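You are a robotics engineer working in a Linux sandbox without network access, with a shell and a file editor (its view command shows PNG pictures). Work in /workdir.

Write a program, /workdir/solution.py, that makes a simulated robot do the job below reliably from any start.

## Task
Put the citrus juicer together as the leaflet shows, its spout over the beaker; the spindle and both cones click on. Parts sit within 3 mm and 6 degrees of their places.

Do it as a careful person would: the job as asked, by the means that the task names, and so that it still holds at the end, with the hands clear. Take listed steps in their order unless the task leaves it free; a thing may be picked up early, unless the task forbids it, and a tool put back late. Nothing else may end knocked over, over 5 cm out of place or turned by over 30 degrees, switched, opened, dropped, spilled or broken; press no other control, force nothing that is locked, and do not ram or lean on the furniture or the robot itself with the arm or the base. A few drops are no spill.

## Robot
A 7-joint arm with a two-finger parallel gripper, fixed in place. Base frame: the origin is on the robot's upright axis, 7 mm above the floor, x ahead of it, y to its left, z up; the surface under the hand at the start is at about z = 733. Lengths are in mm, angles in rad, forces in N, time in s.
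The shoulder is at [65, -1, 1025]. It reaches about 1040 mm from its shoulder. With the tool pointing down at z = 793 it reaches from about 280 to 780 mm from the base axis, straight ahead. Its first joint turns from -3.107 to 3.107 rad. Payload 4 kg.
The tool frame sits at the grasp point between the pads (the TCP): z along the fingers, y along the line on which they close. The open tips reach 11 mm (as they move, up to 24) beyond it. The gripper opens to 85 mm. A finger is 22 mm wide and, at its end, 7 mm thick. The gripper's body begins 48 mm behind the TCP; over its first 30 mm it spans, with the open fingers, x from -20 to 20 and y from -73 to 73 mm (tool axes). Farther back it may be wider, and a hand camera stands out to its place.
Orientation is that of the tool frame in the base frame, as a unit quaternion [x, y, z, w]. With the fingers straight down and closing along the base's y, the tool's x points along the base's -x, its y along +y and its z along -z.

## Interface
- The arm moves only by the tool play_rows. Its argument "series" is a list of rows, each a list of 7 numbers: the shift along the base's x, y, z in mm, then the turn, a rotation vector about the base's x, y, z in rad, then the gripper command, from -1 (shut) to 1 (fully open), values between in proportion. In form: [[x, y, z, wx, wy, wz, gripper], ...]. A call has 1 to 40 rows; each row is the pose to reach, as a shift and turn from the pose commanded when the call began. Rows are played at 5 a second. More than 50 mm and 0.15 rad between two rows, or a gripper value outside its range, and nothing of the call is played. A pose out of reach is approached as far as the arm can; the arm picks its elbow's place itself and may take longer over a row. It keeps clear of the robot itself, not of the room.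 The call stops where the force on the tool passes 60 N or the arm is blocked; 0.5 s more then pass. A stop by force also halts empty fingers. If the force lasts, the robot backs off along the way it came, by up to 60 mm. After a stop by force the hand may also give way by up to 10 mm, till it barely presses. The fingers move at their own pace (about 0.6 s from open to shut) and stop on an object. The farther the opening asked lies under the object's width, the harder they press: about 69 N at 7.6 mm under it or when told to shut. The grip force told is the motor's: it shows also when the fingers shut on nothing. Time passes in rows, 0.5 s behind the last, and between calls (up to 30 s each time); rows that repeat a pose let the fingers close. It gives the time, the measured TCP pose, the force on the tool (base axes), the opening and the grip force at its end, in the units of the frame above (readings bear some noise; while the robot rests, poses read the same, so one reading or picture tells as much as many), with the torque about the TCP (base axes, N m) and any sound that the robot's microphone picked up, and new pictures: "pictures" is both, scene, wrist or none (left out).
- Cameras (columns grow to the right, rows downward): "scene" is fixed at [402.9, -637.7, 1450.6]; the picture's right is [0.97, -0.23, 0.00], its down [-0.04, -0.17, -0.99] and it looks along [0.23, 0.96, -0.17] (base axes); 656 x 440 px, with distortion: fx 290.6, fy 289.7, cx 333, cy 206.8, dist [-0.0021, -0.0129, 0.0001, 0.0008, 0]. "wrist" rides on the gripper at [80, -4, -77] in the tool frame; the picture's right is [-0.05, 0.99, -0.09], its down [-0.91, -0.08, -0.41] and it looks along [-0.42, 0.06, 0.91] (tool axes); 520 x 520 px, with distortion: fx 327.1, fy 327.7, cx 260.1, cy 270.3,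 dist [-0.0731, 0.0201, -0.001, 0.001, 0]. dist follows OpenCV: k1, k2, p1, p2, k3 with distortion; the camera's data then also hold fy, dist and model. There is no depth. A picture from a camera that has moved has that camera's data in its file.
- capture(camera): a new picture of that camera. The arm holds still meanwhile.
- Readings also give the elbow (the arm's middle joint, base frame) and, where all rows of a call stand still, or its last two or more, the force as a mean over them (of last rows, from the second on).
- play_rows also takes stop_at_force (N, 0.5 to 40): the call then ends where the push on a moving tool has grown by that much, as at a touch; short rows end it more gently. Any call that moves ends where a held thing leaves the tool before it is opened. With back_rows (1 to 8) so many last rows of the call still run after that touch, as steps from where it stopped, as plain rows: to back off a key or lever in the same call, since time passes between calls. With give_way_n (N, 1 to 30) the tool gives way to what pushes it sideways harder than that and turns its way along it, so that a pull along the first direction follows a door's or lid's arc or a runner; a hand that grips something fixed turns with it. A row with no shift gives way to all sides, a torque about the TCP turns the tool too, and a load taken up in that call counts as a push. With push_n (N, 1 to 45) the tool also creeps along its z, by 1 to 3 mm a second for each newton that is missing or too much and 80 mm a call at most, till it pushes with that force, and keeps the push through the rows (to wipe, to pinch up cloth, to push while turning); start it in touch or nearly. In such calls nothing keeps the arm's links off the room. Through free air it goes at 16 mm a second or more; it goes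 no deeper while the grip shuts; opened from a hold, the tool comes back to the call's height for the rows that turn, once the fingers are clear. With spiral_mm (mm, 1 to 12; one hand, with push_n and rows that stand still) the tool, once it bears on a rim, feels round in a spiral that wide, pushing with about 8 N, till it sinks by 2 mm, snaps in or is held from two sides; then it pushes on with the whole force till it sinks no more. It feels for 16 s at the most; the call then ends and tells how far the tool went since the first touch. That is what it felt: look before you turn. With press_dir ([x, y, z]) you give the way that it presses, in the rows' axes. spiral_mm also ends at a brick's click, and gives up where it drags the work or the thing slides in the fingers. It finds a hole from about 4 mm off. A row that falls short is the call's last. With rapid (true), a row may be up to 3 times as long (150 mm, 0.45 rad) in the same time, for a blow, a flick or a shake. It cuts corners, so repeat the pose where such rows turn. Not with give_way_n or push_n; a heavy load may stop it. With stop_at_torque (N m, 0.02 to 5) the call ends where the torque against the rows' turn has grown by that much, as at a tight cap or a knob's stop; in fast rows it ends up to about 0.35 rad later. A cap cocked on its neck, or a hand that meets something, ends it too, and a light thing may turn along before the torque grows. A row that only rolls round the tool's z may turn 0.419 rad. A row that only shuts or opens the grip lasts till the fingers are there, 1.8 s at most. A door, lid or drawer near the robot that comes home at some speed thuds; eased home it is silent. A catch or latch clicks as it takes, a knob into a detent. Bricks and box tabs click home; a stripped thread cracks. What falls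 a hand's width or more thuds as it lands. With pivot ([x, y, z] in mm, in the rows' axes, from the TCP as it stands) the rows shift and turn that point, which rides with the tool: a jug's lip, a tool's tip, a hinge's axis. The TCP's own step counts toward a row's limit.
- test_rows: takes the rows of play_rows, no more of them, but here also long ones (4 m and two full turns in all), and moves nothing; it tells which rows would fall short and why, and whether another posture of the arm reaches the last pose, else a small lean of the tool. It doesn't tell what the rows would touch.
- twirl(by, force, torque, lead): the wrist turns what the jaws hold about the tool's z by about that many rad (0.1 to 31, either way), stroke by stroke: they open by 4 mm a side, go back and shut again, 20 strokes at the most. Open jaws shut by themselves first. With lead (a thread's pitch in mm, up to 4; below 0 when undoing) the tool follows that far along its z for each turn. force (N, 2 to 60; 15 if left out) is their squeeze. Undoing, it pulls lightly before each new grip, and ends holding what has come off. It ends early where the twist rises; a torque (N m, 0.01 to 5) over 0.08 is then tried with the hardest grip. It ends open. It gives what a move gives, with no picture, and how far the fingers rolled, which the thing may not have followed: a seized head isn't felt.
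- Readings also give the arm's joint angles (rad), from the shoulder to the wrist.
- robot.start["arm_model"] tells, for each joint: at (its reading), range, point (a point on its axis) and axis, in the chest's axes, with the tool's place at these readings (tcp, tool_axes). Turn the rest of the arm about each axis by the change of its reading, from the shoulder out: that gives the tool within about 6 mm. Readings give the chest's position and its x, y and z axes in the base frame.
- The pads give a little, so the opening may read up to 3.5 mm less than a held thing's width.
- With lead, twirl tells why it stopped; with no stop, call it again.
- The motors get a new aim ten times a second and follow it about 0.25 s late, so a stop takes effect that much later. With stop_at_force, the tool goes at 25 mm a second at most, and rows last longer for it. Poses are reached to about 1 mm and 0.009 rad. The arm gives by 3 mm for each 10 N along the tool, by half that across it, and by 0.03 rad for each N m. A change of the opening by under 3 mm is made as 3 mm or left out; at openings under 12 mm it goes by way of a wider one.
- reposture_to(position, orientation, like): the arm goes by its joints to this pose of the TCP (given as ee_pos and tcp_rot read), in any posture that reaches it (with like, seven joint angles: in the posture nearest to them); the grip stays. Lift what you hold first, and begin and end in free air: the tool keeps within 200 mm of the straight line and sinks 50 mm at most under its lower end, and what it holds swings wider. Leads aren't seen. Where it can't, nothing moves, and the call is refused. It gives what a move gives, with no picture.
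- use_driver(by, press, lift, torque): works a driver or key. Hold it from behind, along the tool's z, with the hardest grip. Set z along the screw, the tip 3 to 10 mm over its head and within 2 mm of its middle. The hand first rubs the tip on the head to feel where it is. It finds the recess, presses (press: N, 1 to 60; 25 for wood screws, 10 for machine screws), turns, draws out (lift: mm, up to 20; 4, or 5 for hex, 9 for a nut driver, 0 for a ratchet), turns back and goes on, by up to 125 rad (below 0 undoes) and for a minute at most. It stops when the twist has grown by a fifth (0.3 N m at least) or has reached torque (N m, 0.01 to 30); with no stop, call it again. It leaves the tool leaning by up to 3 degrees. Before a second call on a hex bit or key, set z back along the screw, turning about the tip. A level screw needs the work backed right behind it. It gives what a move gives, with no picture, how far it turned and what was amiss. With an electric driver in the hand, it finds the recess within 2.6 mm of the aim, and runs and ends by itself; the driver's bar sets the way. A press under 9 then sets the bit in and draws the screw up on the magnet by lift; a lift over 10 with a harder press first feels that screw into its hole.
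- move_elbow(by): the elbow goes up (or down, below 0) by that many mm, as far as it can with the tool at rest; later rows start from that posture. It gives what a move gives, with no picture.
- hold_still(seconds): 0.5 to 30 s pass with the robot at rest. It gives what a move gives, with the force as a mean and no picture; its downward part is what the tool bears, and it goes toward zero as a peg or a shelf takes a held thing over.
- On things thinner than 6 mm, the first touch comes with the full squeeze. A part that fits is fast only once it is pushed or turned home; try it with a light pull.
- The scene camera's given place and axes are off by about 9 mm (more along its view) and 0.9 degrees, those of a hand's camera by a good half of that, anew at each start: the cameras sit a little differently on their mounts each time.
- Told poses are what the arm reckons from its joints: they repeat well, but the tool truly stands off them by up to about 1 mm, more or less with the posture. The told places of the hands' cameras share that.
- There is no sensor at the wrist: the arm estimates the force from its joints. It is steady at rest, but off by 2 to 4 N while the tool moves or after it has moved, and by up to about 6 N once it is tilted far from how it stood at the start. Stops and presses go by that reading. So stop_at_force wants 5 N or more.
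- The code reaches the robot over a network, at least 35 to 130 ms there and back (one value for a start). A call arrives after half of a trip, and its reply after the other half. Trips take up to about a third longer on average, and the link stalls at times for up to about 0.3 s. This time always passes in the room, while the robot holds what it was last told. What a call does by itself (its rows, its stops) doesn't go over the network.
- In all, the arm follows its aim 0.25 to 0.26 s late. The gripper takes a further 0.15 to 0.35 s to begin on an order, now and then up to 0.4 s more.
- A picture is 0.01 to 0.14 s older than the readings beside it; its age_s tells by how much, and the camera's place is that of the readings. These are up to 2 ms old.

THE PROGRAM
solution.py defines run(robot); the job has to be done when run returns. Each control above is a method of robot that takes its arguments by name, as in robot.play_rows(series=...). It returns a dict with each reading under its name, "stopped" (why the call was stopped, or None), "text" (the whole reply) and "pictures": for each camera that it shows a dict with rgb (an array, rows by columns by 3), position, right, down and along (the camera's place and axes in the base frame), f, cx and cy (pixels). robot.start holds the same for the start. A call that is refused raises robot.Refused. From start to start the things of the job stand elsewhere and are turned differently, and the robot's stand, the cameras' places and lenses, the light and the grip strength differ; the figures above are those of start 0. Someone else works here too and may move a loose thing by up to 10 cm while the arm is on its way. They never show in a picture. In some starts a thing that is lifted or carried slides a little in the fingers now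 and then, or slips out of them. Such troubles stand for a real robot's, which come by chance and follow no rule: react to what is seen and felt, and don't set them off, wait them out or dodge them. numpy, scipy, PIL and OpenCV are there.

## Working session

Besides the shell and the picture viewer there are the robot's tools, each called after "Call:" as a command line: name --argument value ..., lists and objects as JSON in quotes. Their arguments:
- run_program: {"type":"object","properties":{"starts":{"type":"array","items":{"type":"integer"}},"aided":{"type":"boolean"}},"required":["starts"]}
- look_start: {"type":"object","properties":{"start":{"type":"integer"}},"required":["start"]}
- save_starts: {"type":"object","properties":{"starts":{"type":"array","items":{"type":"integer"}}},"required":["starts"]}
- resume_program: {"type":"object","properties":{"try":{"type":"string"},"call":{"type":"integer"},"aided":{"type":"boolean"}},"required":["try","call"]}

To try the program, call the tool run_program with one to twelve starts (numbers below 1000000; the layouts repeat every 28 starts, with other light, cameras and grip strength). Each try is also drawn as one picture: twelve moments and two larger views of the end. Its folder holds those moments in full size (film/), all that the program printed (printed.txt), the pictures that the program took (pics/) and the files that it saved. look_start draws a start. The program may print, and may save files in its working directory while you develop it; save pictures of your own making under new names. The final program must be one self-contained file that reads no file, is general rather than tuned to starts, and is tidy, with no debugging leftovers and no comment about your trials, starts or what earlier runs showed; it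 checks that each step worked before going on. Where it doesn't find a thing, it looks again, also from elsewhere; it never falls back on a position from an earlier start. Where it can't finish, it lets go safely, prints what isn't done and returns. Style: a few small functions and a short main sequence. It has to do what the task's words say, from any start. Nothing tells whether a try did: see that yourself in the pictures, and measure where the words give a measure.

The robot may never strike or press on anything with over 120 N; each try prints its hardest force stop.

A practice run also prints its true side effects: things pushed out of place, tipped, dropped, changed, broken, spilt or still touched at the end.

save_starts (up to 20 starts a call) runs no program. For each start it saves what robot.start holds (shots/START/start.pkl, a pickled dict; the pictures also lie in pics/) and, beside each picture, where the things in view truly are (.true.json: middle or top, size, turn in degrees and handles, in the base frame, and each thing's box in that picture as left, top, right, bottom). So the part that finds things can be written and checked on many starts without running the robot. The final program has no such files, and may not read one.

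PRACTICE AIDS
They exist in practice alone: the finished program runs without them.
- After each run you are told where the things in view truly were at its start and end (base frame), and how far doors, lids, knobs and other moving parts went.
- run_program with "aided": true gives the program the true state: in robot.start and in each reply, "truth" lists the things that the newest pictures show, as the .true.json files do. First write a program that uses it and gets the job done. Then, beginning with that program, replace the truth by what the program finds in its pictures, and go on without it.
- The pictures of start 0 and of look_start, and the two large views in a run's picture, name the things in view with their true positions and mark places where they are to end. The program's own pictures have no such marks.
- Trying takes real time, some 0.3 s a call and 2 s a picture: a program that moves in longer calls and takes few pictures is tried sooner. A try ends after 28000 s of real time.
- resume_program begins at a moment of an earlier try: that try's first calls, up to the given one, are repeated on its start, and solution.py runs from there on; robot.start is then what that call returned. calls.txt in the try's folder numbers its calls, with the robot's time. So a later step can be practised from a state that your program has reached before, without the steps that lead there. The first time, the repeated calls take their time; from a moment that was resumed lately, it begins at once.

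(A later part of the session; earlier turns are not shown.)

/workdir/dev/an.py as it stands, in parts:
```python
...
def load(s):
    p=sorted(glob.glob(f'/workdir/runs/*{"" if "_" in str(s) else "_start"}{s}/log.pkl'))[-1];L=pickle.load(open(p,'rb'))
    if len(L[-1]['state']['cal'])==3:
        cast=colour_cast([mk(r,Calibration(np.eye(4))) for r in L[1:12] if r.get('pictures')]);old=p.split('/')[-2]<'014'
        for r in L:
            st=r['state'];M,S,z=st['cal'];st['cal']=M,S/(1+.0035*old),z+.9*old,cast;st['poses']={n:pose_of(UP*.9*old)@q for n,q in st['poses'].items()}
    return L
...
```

Call:
run_program --starts '[166,167,168,169,170,171]' --aided true

```text
start 166: the program ran to its end; ended at 558 s after 155 calls; force stops 0; side effects: juicer cover was dropped, not set down; juicer strainer was dropped, not set down; juicer bowl was dropped, not set down; picture: runs/028_start166/film.png
truly, at the start (base frame, mm): juicer base middle [662.0, 20.0, 806.0], turned -143.0 degrees; drip dish middle [834.0, 82.0, 757.0], turned 164.0 degrees; juice beaker middle [718.0, -190.0, 781.0], turned 42.0 degrees; seal ring middle [645.0, -180.0, 754.0], turned 143.0 degrees; spouted juice bowl middle [622.0, -341.0, 777.0], turned -39.0 degrees; pulp strainer middle [664.0, 313.0, 761.0], turned -141.0 degrees; pulp paddle middle [533.0, 125.0, 756.0], turned -178.0 degrees; dust cover middle [869.0, 205.0, 791.0], turned 27.0 degrees; drive spindle middle [446.0, -81.0, 793.0], turned 108.0 degrees; small lime cone middle [421.0, -180.0, 769.0], turned -132.0 degrees; large orange cone middle [571.0, -122.0, 776.0], turned -69.0 degrees; feeding flower middle [309.0, -335.0, 764.0], turned 105.0 degrees; feeding flower middle [321.0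, -381.0, 764.0], turned 105.0 degrees; feeding flower middle [333.0, -427.0, 764.0], turned 105.0 degrees; flower block middle [327.0, -404.0, 755.0], turned -75.0 degrees; feeding flower middle [345.0, -473.0, 764.0], turned 105.0 degrees
truly, at the end (base frame, mm): juicer base middle [662.0, 20.0, 806.0], turned -143.0 degrees; drip dish middle [835.0, 83.0, 757.0], turned 168.0 degrees; juice beaker middle [797.0, -122.0, 774.0], turned 98.0 degrees; seal ring middle [708.0, -319.0, 754.0], turned 174.0 degrees; spouted juice bowl middle [611.0, -137.0, 795.0], turned -102.0 degrees; pulp strainer middle [612.0, -208.0, 761.0], turned -177.0 degrees; pulp paddle middle [456.0, -24.0, 756.0], turned -161.0 degrees; dust cover middle [514.0, -201.0, 804.0], turned 1.0 degrees; drive spindle middle [446.0, -81.0, 793.0], turned 107.0 degrees; small lime cone middle [384.0, -205.0, 765.0], turned -61.0 degrees; large orange cone middle [434.0, -158.0, 770.0], turned -46.0 degrees; spindle block middle [445.0, -81.0, 762.0], turned -118.0 degrees; juicer leaflet middle [948.0, -138.0, 881.0], turned -115.0 degrees; hanging eye nut middle [471.0, -442.0, 769.0], turned 98.0 degrees
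truly, parts that move: pizza box inner wall turns from 90 (shut) to 0 (open) degrees: 0 at the start, 0 to 0 on the way, 0 at the end; pizza box wall top turns from 90 (shut) to 0 (open) degrees: -0 at the start, -0 to -0 on the way, -0 at the end; pizza box right front ear turns from 90 (shut) to 0 (open) degrees: -0 at the start, -0 to -0 on the way, -0 at the end; pizza box left front ear turns from 90 (shut) to 0 (open) degrees: -0 at the start, -0 to -0 on the way, -0 at the end; pizza box front wall turns from 90 (shut) to 0 (open) degrees: -0 at the start, -0 to -0 on the way, -0 at the end
drop drive spindle 8 18
[(44.0, 0)]
drop juice beaker 11 20
[(25.0, 87)]
drop lime cone 6 14
[(16.0, 103)]
drop orange cone 6 18
[(21.0, 119)]
drop drip dish 6 20
[(8.0, 0)]
drop seal ring 5 30
[(15.0, 132)]
drop pulp paddle 14 20
[(7.0, 0)]
drop pulp strainer 26 36
[(12.0, 0)]
drop dust cover 28 34
[(56.0, 18)]
drop juice bowl 19 30
[(46.0, 26)]
calls 156 real 763 cpu 255

start 167: the program ran to its end; ended at 413 s after 111 calls; force stops 0; side effects: none; picture: runs/028_start167/film.png
truly, at the start (base frame, mm): juicer base middle [533.0, 392.0, 792.0], turned -167.0 degrees; drip dish middle [335.0, 452.0, 740.0], turned -101.0 degrees; juice beaker middle [605.0, 259.0, 766.0], turned 68.0 degrees; seal ring middle [352.0, 321.0, 737.0], turned -67.0 degrees; spouted juice bowl middle [747.0, 86.0, 762.0], turned 99.0 degrees; pulp strainer middle [276.0, 574.0, 745.0], turned -82.0 degrees; pulp paddle middle [573.0, 152.0, 739.0], turned -6.0 degrees; dust cover middle [417.0, 689.0, 776.0], turned -92.0 degrees; drive spindle middle [419.0, 241.0, 778.0], turned -168.0 degrees; small lime cone middle [390.0, 104.0, 753.0], turned -178.0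 degrees; large orange cone middle [455.0, -16.0, 761.0], turned -134.0 degrees; spindle block middle [419.0, 241.0, 746.0], turned -36.0 degrees
truly, at the end (base frame, mm): juicer base middle [533.0, 392.0, 792.0], turned -167.0 degrees; drip dish middle [468.0, 510.0, 740.0], turned -105.0 degrees; juice beaker middle [441.0, 311.0, 758.0], turned -41.0 degrees; seal ring middle [354.0, 316.0, 737.0], turned -79.0 degrees; pulp strainer middle [276.0, 574.0, 745.0], turned -82.0 degrees; pulp paddle middle [525.0, 240.0, 739.0], turned -56.0 degrees; dust cover middle [417.0, 689.0, 776.0], turned -92.0 degrees; drive spindle middle [420.0, 224.0, 778.0], turned -99.0 degrees; small lime cone middle [381.0, 110.0, 753.0], turned -178.0 degrees; large orange cone middle [567.0, 64.0, 754.0], turned 6.0 degrees; pizza box inner wall middle [290.0, 823.0, 733.0], turned to 0.0 degrees (shut 90.0, open 0.0); pizza box wall top middle [284.0, 849.0, 733.0], turned to -0.0 degrees (shut 90.0, open 0.0); spindle block middle [419.0, 224.0, 746.0], turned -24.0 degrees; pizza box front wall middle [277.0, 876.0, 733.0], turned to -0.0 degrees (shut 90.0, open 0.0); pizza box left front ear middle [170.0, 848.0, 733.0], turned to -0.0 degrees (shut 90.0, open 0.0); pizza box right front ear middle [385.0, 901.0, 733.0], turned to -0.0 degrees (shut 90.0, open 0.0)
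truly, parts that move: pizza box inner wall turns from 90 (shut) to 0 (open) degrees: 0 at the start, 0 to 0 on the way, 0 at the end; pizza box wall top turns from 90 (shut) to 0 (open) degrees: -0 at the start, -0 to -0 on the way, -0 at the end; pizza box front wall turns from 90 (shut) to 0 (open) degrees: -0 at the start, -0 to -0 on the way, -0 at the end; pizza box left front ear turns from 90 (shut) to 0 (open) degrees: -0 at the start, -0 to -0 on the way, -0 at the end; pizza box right front ear turns from 90 (shut) to 0 (open) degrees: -0 at the start, -0 to -0 on the way, -0 at the end
drop drive spindle 8 14
[(47.0, 1)]
drop juice beaker 16 24
[(27.0, 87)]
drop lime cone 3 14
[(22.0, 0)]
drop orange cone 8 16
[(23.0, 115)]
drop drip dish 14 16
[(9.0, 0)]
drop seal ring 19 42
[(6.0, 0)]
drop pulp paddle 11 18
[(8.0, 180)]
                     ~~~~~~~~~^^^^^^^^^^^^
  File "solution.py", line 897, in best_grip
    cost += best_placing(scene, part, np.linalg.inv(grip), scene.seat(part))[0]
                                                           ~~~~~~~~~~^^^^^^
  File "solution.py", line 637, in seat
    seat[:2, 3] = self.poses[part.guide][:2, 3]
                  ~~~~~~~~~~^^^^^^^^^^^^
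KeyError: Part(name='juice bowl', shape=<<run_path>.Shape object at 0x7f9ca7712250>, seat=(0, 0, 98), guide=Part(name='juicer base', shape=<<run_path>.Shape object at 0x7f9ca72742f0>, seat=(0, 0, 0), guide=None, sink=0, short=2.2, width=0, grip=0, offset=0, squeeze=85, least_lean=-0.3, clicks=False, pointer=<<run_path>.Shape object at 0x7f9ca7260e10>, seated=None), sink=8, short=2.2, width=29.5, grip=20, offset=0, squeeze=85, least_lean=-0.3, clicks=False, pointer=<<run_path>.Shape object at 0x7f9ca7789b50>, seated=None)

calls 112 real 663 cpu 220

start 168: the program ran to its end; ended at 593 s after 146 calls; force stops 0; side effects: juicer spindle on the floor; juicer paddle on the floor; juicer strainer was dropped, not set down; juicer bowl was dropped, not set down; juicer cover was dropped, not set down; picture: runs/028_start168/film.png
truly, at the start (base frame, mm): juicer base middle [486.0, 474.0, 791.0], turned -3.0 degrees; drip dish middle [364.0, 303.0, 741.0], turned 161.0 degrees; juice beaker middle [568.0, 398.0, 766.0], turned -168.0 degrees; seal ring middle [323.0, 575.0, 738.0], turned -17.0 degrees; spouted juice bowl middle [143.0, 562.0, 762.0], turned -69.0 degrees; pulp strainer middle [162.0, 360.0, 746.0], turned -96.0 degrees; pulp paddle middle [446.0, 280.0, 740.0], turned 31.0 degrees; dust cover middle [645.0, 570.0, 776.0], turned 13.0 degrees; drive spindle middle [649.0, 263.0, 778.0], turned 118.0 degrees; small lime cone middle [277.0, 419.0, 754.0], turned -80.0 degrees; large orange cone middle [776.0, 265.0, 761.0], turned 69.0 degrees; spindle block middle [649.0, 263.0, 747.0], turned -20.0 degrees
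truly, at the end (base frame, mm): juicer base middle [486.0, 474.0, 791.0], turned -3.0 degrees; drip dish middle [290.0, 303.0, 741.0], turned 154.0 degrees; juice beaker middle [300.0, 221.0, 758.0], turned 126.0 degrees; seal ring middle [-5.0, 795.0, 750.0], turned 158.0 degrees; spouted juice bowl middle [264.0, 607.0, 762.0], turned -99.0 degrees; pulp strainer middle [105.0, 506.0, 746.0], turned 77.0 degrees; pulp paddle middle [494.0, 366.0, 6.0], turned 69.0 degrees; dust cover middle [392.0, 636.0, 774.0], turned -61.0 degrees; drive spindle middle [229.0, 169.0, -1.0], turned -64.0 degrees; small lime cone middle [358.0, 395.0, 749.0], turned 97.0 degrees; large orange cone middle [743.0, 297.0, 761.0], turned 79.0 degrees; juicer leaflet middle [503.0, 767.0, 866.0], turned -5.0 degrees; spindle block middle [643.0, 254.0, 747.0], turned -33.0 degrees
truly, parts that move: pizza box right front ear turns from 90 (shut) to 0 (open) degrees: -0 at the start, -0 to -0 on the way, -0 at the end; pizza box inner wall turns from 90 (shut) to 0 (open) degrees: 0 at the start, 0 to 0 on the way, 0 at the end; pizza box wall top turns from 90 (shut) to 0 (open) degrees: -0 at the start, -0 to -0 on the way, -0 at the end; pizza box front wall turns from 90 (shut) to 0 (open) degrees: -0 at the start, -0 to -0 on the way, -0 at the end; pizza box left front ear turns from 90 (shut) to 0 (open) degrees: -0 at the start, -0 to -0 on the way, -0 at the end; pizza box right side turns from 90 (shut) to 0 (open) degrees: 0 at the start, 0 to 0 on the way, 0 at the end
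drop drive spindle 14 22
[(43.0, 22)]
drop juice beaker 17 20
[(25.0, 88)]
drop lime cone 10 18
[(16.0, 112)]
drop orange cone 13 28
[(28.0, 0)]
the drip dish is not where it was
[(8.0, 0)]
drop seal ring 15 20
[(17.0, 90)]
drop pulp paddle 6 16
[(-727.0, 90)]
drop pulp strainer 12 14
[(13.0, 0)]
drop dust cover 16 32
[(41.0, 142)]
drop juice bowl 16 26
[(29.0, 0)]
calls 147 real 813 cpu 283

start 169: the program ran to its end; ended at 535 s after 140 calls; force stops 0; side effects: juicer beaker on the floor; juicer paddle on the floor; juicer large was dropped, not set down; juicer cover was dropped, not set down; juicer strainer was dropped, not set down; juicer bowl was dropped, not set down; picture: runs/028_start169/film.png
truly, at the start (base frame, mm): juicer base middle [463.0, 567.0, 792.0], turned 94.0 degrees; drip dish middle [600.0, 311.0, 739.0], turned 38.0 degrees; juice beaker middle [457.0, 243.0, 765.0], turned 97.0 degrees; seal ring middle [409.0, 339.0, 735.0], turned 127.0 degrees; spouted juice bowl middle [221.0, 582.0, 761.0], turned 83.0 degrees; pulp strainer middle [215.0, 409.0, 744.0], turned -34.0 degrees; pulp paddle middle [702.0, 244.0, 738.0], turned -21.0 degrees; dust cover middle [772.0, 518.0, 776.0], turned -122.0 degrees; drive spindle middle [488.0, 328.0, 778.0], turned 160.0 degrees; small lime cone middle [768.0, 312.0, 753.0], turned 131.0 degrees; large orange cone middle [608.0, 423.0, 760.0], turned -116.0 degrees; pizza box inner wall middle [-76.0, 507.0, 732.0], turned to 0.0 degrees (shut 90.0, open 0.0); pizza box left front ear middle [-154.0, 413.0, 732.0], turned to -0.0 degrees (shut 90.0, open 0.0); pizza box wall top middle [-102.0, 514.0, 732.0], turned to -0.0 degrees (shut 90.0, open 0.0);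 pizza box front wall middle [-129.0, 520.0, 732.0], turned to -0.0 degrees (shut 90.0, open 0.0); pizza box right front ear middle [-100.0, 627.0, 732.0], turned to -0.0 degrees (shut 90.0, open 0.0)
truly, at the end (base frame, mm): 
truly, parts that move: pizza box inner wall turns from 90 (shut) to 0 (open) degrees: 0 at the start, 0 to 0 on the way, 0 at the end; pizza box left front ear turns from 90 (shut) to 0 (open) degrees: -0 at the start, -0 to -0 on the way, -0 at the end; pizza box wall top turns from 90 (shut) to 0 (open) degrees: -0 at the start, -0 to -0 on the way, -0 at the end; pizza box front wall turns from 90 (shut) to 0 (open) degrees: -0 at the start, -0 to -0 on the way, -0 at the end; pizza box right front ear turns from 90 (shut) to 0 (open) degrees: -0 at the start, -0 to -0 on the way, -0 at the end
drop drive spindle 14 18
[(7.0, 90)]
drop juice beaker 6 16
[(-713.0, 87)]
the lime cone is not where it was
[(23.0, 0)]
drop orange cone 12 20
[(39.0, 19)]
drop drip dish 6 20
[(9.0, 0)]
the seal ring is not where it was
[(5.0, 0)]
drop pulp paddle 17 32
[]
drop pulp strainer 9 12
[]
drop dust cover 12 32
[]
drop juice bowl 24 32
[]
calls 141 real 725 cpu 243

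start 170: the program ran to its end; ended at 3 s after 1 calls; force stops 0; side effects: none; picture: runs/028_start170/film.png
truly, at the start (base frame, mm): juicer base middle [399.0, 398.0, 796.0], turned -24.0 degrees; drip dish middle [487.0, 100.0, 749.0], turned 100.0 degrees; juice beaker middle [613.0, 119.0, 772.0], turned 33.0 degrees; seal ring middle [544.0, 439.0, 746.0], turned -98.0 degrees; spouted juice bowl middle [715.0, 231.0, 769.0], turned 59.0 degrees; pulp strainer middle [162.0, 394.0, 754.0], turned 59.0 degrees; pulp paddle middle [537.0, 56.0, 748.0], turned 28.0 degrees; dust cover middle [264.0, 553.0, 782.0], turned 142.0 degrees; drive spindle middle [565.0, 294.0, 784.0], turned 92.0 degrees; small lime cone middle [304.0, 222.0, 761.0], turned -71.0 degrees; large orange cone middle [443.0, 240.0, 768.0], turned -102.0 degrees; feeding flower middle [685.0, -66.0, 757.0], turned -178.0 degrees; feeding flower middle [732.0, -65.0, 757.0], turned -178.0 degrees
truly, at the end (base frame, mm): juicer base middle [399.0, 398.0, 796.0], turned -24.0 degrees; drip dish middle [487.0, 100.0, 749.0], turned 100.0 degrees; juice beaker middle [613.0, 119.0, 772.0], turned 33.0 degrees; seal ring middle [544.0, 439.0, 746.0], turned -98.0 degrees; spouted juice bowl middle [715.0, 231.0, 769.0], turned 59.0 degrees; pulp strainer middle [162.0, 394.0, 754.0], turned 59.0 degrees; pulp paddle middle [537.0, 56.0, 748.0], turned 28.0 degrees; dust cover middle [264.0, 553.0, 782.0], turned 142.0 degrees; drive spindle middle [565.0, 294.0, 784.0], turned 92.0 degrees; small lime cone middle [304.0, 222.0, 761.0], turned -71.0 degrees; large orange cone middle [443.0, 240.0, 768.0], turned -102.0 degrees; feeding flower middle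 [685.0, -66.0, 757.0], turned -178.0 degrees
lf.sweep(np.linspace(-1.6, 1.6, 8), distance)
  File "solution.py", line 680, in sweep
    return [self.look_down(from_polar(distance, toward, self.table + 470, 0, 0, 0, 0)[:3, 3]) for toward in bearings]
            ~~~~~~~~~~~~~~^^^^^^^^^^^^^^^^^^^^^^^^^^^^^^^^^^^^^^^^^^^^^^^^^^^^^^^^^^^^^^^^^^^
  File "solution.py", line 668, in look_down
    view = self.look(*self.way_to(self.arm.viewpoint(eye, 0, 0.35))[:2])
  File "solution.py", line 660, in look
    self.arm.go(*way, pictures="wrist")
    ~~~~~~~~~~~^^^^^^^^^^^^^^^^^^^^^^^^
  File "solution.py", line 571, in go
    self.play(path + path[-1:] * 2, **options)
    ~~~~~~~~~^^^^^^^^^^^^^^^^^^^^^^^^^^^^^^^^^
  File "solution.py", line 1099, in play
    return _play(self,path,**options)
  File "solution.py", line 564, in play
    raise Trouble(self.reply["stopped"] or "a pose is out of reach")
<run_path>.Trouble: a pose is out of reach

calls 2 real 2 cpu 0

start 171: the program ran to its end; ended at 563 s after 150 calls; force stops 0; side effects: none; picture: runs/028_start171/film.png
truly, at the start (base frame, mm): juicer base middle [491.0, 324.0, 804.0], turned -38.0 degrees; drip dish middle [555.0, 495.0, 750.0], turned 138.0 degrees; juice beaker middle [497.0, 68.0, 777.0], turned -109.0 degrees; seal ring middle [230.0, 342.0, 747.0], turned 135.0 degrees; spouted juice bowl middle [750.0, 251.0, 773.0], turned -72.0 degrees; pulp strainer middle [176.0, 483.0, 756.0], turned -105.0 degrees; pulp paddle middle [609.0, 23.0, 749.0], turned 54.0 degrees; dust cover middle [411.0, 532.0, 788.0], turned -49.0 degrees; drive spindle middle [634.0, 315.0, 790.0], turned 12.0 degrees; small lime cone middle [638.0, 137.0, 764.0], turned -38.0 degrees; large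 orange cone middle [698.0, 101.0, 772.0], turned 97.0 degrees; spindle block middle [634.0, 315.0, 757.0], turned -50.0 degrees; juicer leaflet middle [731.0, 547.0, 874.0], turned -43.0 degrees
truly, at the end (base frame, mm): juicer base middle [491.0, 324.0, 804.0], turned -38.0 degrees; drip dish middle [554.0, 494.0, 750.0], turned 140.0 degrees; juice beaker middle [456.0, 628.0, 769.0], turned 4.0 degrees; seal ring middle [381.0, 441.0, 747.0], turned 122.0 degrees; spouted juice bowl middle [749.0, 246.0, 773.0], turned -72.0 degrees; pulp strainer middle [614.0, 255.0, 772.0], turned -125.0 degrees; pulp paddle middle [622.0, 24.0, 749.0], turned 60.0 degrees; dust cover middle [534.0, 184.0, 804.0], turned -92.0 degrees; drive spindle middle [647.0, 331.0, 790.0], turned 27.0 degrees; small lime cone middle [714.0, 175.0, 760.0], turned 94.0 degrees; large orange cone middle [638.0, 125.0, 772.0], turned 103.0 degrees; hanging eye nut middle [821.0, 30.0, 764.0], turned 152.0 degrees; spindle block middle [648.0, 330.0, 757.0], turned -48.0 degrees; feeder cover middle [939.0, -40.0, 757.0], turned -14.0 degrees; juicer leaflet middle [732.0, 547.0, 874.0], turned -43.0 degrees; feeding flower middle [702.0, -111.0, 759.0], turned 163.0 degrees
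truly, parts that move: pizza box inner wall turns from 90 (shut) to 0 (open) degrees: 0 at the start, 0 to 0 on the way, 0 at the end; pizza box wall top turns from 90 (shut) to 0 (open) degrees: -0 at the start, -0 to -0 on the way, -0 at the end; pizza box front wall turns from 90 (shut) to 0 (open) degrees: -0 at the start, -0 to -0 on the way, -0 at the end; pizza box left front ear turns from 90 (shut) to 0 (open) degrees: -0 at the start, -0 to -0 on the way, -0 at the end; pizza box right front ear turns from 90 (shut) to 0 (open) degrees: -0 at the start, -0 to -0 on the way, -0 at the end
drop drive spindle 6 16
[(48.0, 0)]
drop juice beaker 25 28
[(27.0, 88)]
drop lime cone 9 18
[(18.0, 103)]
drop orange cone 5 16
[(30.0, 0)]
drop drip dish 8 72
[(8.0, 0)]
drop seal ring 11 24
[(5.0, 0)]
drop pulp paddle 6 28
[(7.0, 180)]
drop pulp strainer 26 34
[(30.0, 15)]
drop dust cover 21 24
[(62.0, 18)]
drop juice bowl 4 24
[(31.0, 0)]
calls 151 real 762 cpu 250
```

```bash
cd /workdir/dev && python - <<'E'
import pickle,glob
L=pickle.load(open('../runs/028_start170/log.pkl','rb'))
print(L[0]['text']);print(L[1]['text']);print(len(L[1]['kw']['series']))
for p in sorted(glob.glob('../shots/*/start.pkl'),key=lambda p:int(p.split('/')[-2])):
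    s=pickle.load(open(p,'rb'));print(p.split('/')[-2],s['ee_pos'],s['joint angles'])
print([ (j['range']) for j in L[0]['arm_model']['joints']] if 'joints' in L[0]['arm_model'] else L[0]['arm_model'])
E
```

```text
time_s: 0.0
ee_pos: [458.7, -36.5, 1092.8]
tcp_rot: [0.001, 1.0, 0.0, 0.0]
ft_force: [0.0, 0.0, 0.0]
ft_torque: [0.0, 0.0, 0.0]
gripper_width: 85.3
gripper_force: 0.0
joint angles: [2.14, -0.747, 1.365, 1.497, 0.745, 1.765, 2.47]
elbow: [220.1, -232.0, 1338.0]
chest position: [0.1, -0.1, 1024.8]
chest axes: [[1.0, 0.0002, 0.0], [-0.0002, 1.0, 0.0], [0.0, 0.0, 1.0]]
time_s: 3.0
ee_pos: [459.1, -199.9, 1094.2]
tcp_rot: [-0.188, 0.981, -0.043, -0.006]
ft_force: [1.0, -0.3, -0.6]
ft_torque: [-0.04, 0.09, -0.06]
gripper_width: 85.3
gripper_force: 0.2
joint angles: [1.997, -0.979, 1.166, 1.386, 1.089, 2.046, 3.063]
elbow: [211.1, -310.9, 1264.1]
out of reach, approached as far as the arm can: row 12 (row 12: joint 6, 7 at its end (1 is at the shoulder); short by 22.0 mm and 0.052 rad)
joints allow a turn about the tool's z of: [6.283, 0.0]
chest position: [0.1, -0.1, 1024.8]
chest axes: [[1.0, -0.0001, 0.0], [0.0001, 1.0, 0.0], [0.0, 0.0, 1.0]]
34
0 [149.9, 345.1, 1102.1] [1.302, 0.105, -0.012, 1.567, 0.002, 1.47, 1.831]
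1 [146.1, 438.6, 1040.8] [1.37, 0.342, -0.007, 1.456, 0.002, 1.344, 1.766]
2 [396.0, 310.4, 1055.8] [0.747, 0.36, 0.009, 1.382, -0.003, 1.4, 2.402]
3 [450.2, 94.4, 1028.4] [-0.518, 0.447, -1.108, 1.611, 0.408, 1.34, 2.494]
4 [506.8, -195.4, 1041.4] [-0.077, 0.464, 0.553, 1.325, -0.239, 1.421, -2.524]
5 [311.7, 315.8, 1085.7] [0.883, 0.22, -0.014, 1.478, 0.003, 1.442, 2.244]
6 [166.1, 337.9, 1122.1] [1.267, 0.094, 0.003, 1.513, 0.002, 1.532, 1.878]
7 [359.5, 287.2, 1095.1] [0.735, 0.244, -0.035, 1.417, 0.009, 1.478, 2.372]
8 [457.2, 98.8, 1045.9] [-0.476, 0.436, -1.072, 1.543, 0.386, 1.393, 2.517]
9 [366.7, 87.6, 1136.8] [2.135, -0.476, 1.241, 1.588, 0.457, 1.702, 2.272]
10 [71.9, -369.6, 1079.3] [-1.527, 0.141, 0.017, 1.597, -0.003, 1.401, -1.595]
11 [312.0, 342.3, 1018.1] [0.867, 0.309, -0.089, 1.581, 0.028, 1.251, 2.182]
12 [457.8, 44.8, 1100.6] [-0.733, 0.613, -1.543, 1.419, 0.616, 1.677, 2.414]
13 [238.6, 291.1, 1126.7] [1.018, 0.065, 0.002, 1.534, 0.0, 1.543, 2.126]
14 [449.7, -69.2, 1055.5] [-2.452, -0.71, -1.442, 1.557, -0.709, 1.667, -2.171]
15 [232.1, 397.2, 1049.9] [1.145, 0.304, -0.019, 1.482, 0.005, 1.356, 1.976]
16 [152.3, -404.4, 1087.1] [-1.351, 0.246, 0.0, 1.44, 0.0, 1.456, -1.791]
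17 [432.1, 156.8, 1058.9] [-0.271, 0.365, -0.944, 1.529, 0.297, 1.401, 2.449]
18 [166.7, 428.8, 1053.0] [1.258, 0.326, -0.094, 1.442, 0.031, 1.374, 1.787]
19 [420.1, -188.7, 1117.3] [-0.171, 0.223, 0.415, 1.389, -0.089, 1.546, -2.567]
20 [381.1, 288.3, 1078.7] [0.623, 0.295, -0.15, 1.405, 0.044, 1.445, 2.37]
21 [449.2, 27.6, 1119.3] [-0.733, 0.382, -1.201, 1.395, 0.358, 1.6, 2.71]
22 [342.8, 306.3, 1059.5] [0.738, 0.265, -0.11, 1.506, 0.03, 1.372, 2.292]
23 [393.9, 237.2, 1127.8] [0.494, 0.234, -0.162, 1.33, 0.038, 1.58, 2.491]
24 [462.6, 285.6, 1021.4] [0.469, 0.475, -0.234, 1.332, 0.108, 1.347, 2.438]
25 [340.5, 309.3, 1062.5] [0.85, 0.26, 0.026, 1.499, -0.007, 1.381, 2.318]
26 [498.6, -215.4, 1040.4] [-0.14, 0.463, 0.522, 1.323, -0.229, 1.415, -2.491]
27 [431.5, -157.1, 1114.0] [-0.051, 0.22, 0.463, 1.407, -0.096, 1.539, -2.635]
28 [132.5, 433.0, 1068.7] [1.377, 0.312, -0.035, 1.408, 0.01, 1.422, 1.731]
29 [439.3, 136.4, 1050.4] [-0.398, 0.419, -1.086, 1.552, 0.374, 1.398, 2.424]
30 [458.0, 49.5, 1094.8] [-0.723, 0.63, -1.557, 1.435, 0.632, 1.672, 2.382]
31 [325.1, 324.0, 1051.6] [0.883, 0.271, 0.003, 1.524, -0.003, 1.349, 2.262]
56 [494.0, 4.5, 1031.8] [-0.696, 0.56, -1.164, 1.497, 0.517, 1.422, 2.653]
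57 [459.6, 9.5, 1114.4] [-0.815, 0.571, -1.497, 1.381, 0.572, 1.691, 2.552]
84 [200.6, 318.4, 1109.1] [1.145, 0.084, -0.005, 1.569, 0.0, 1.491, 1.991]
85 [174.4, 425.4, 1043.0] [1.314, 0.325, 0.014, 1.475, -0.005, 1.342, 1.843]
{'at': [2.13908, -0.74787, 1.36467, 1.49749, 0.74578, 1.76418, 2.47016], 'range': [[-3.05433, 3.05433], [-2.19911, 2.19911], [-3.05433, 3.05433], [0.03491, 2.53073], [-3.05433, 3.05433], [-2.04204, 2.04204], [-3.05433, 3.05433]], 'point': [[60.0, 0.0, -128.4], [64.5, 2.9, 0.0], [146.9, -114.3, 154.2], [220.3, -231.7, 312.7], [377.1, -101.5, 357.1], [458.4, -36.8, 377.5], [458.4, -36.6, 210.0]], 'axis': [[0.0, 0.0, 1.0], [-0.8428, -0.5382, 0.0], [-0.366, 0.5731, -0.7332], [-0.5588, 0.4947, 0.6656], [-0.769, -0.6096, -0.1925], [-0.6212, 0.7837, -0.0002], [-0.0004, -0.0001, 1.0]], 'slides': [False, False, False, False, False, False, False], 'tcp': [458.4, -36.6, 68.0], 'tool_axes': [[-1.0, 0.0011, -0.0004], [0.0011, 1.0, 0.0001], [0.0004, 0.0001, -1.0]]}
```

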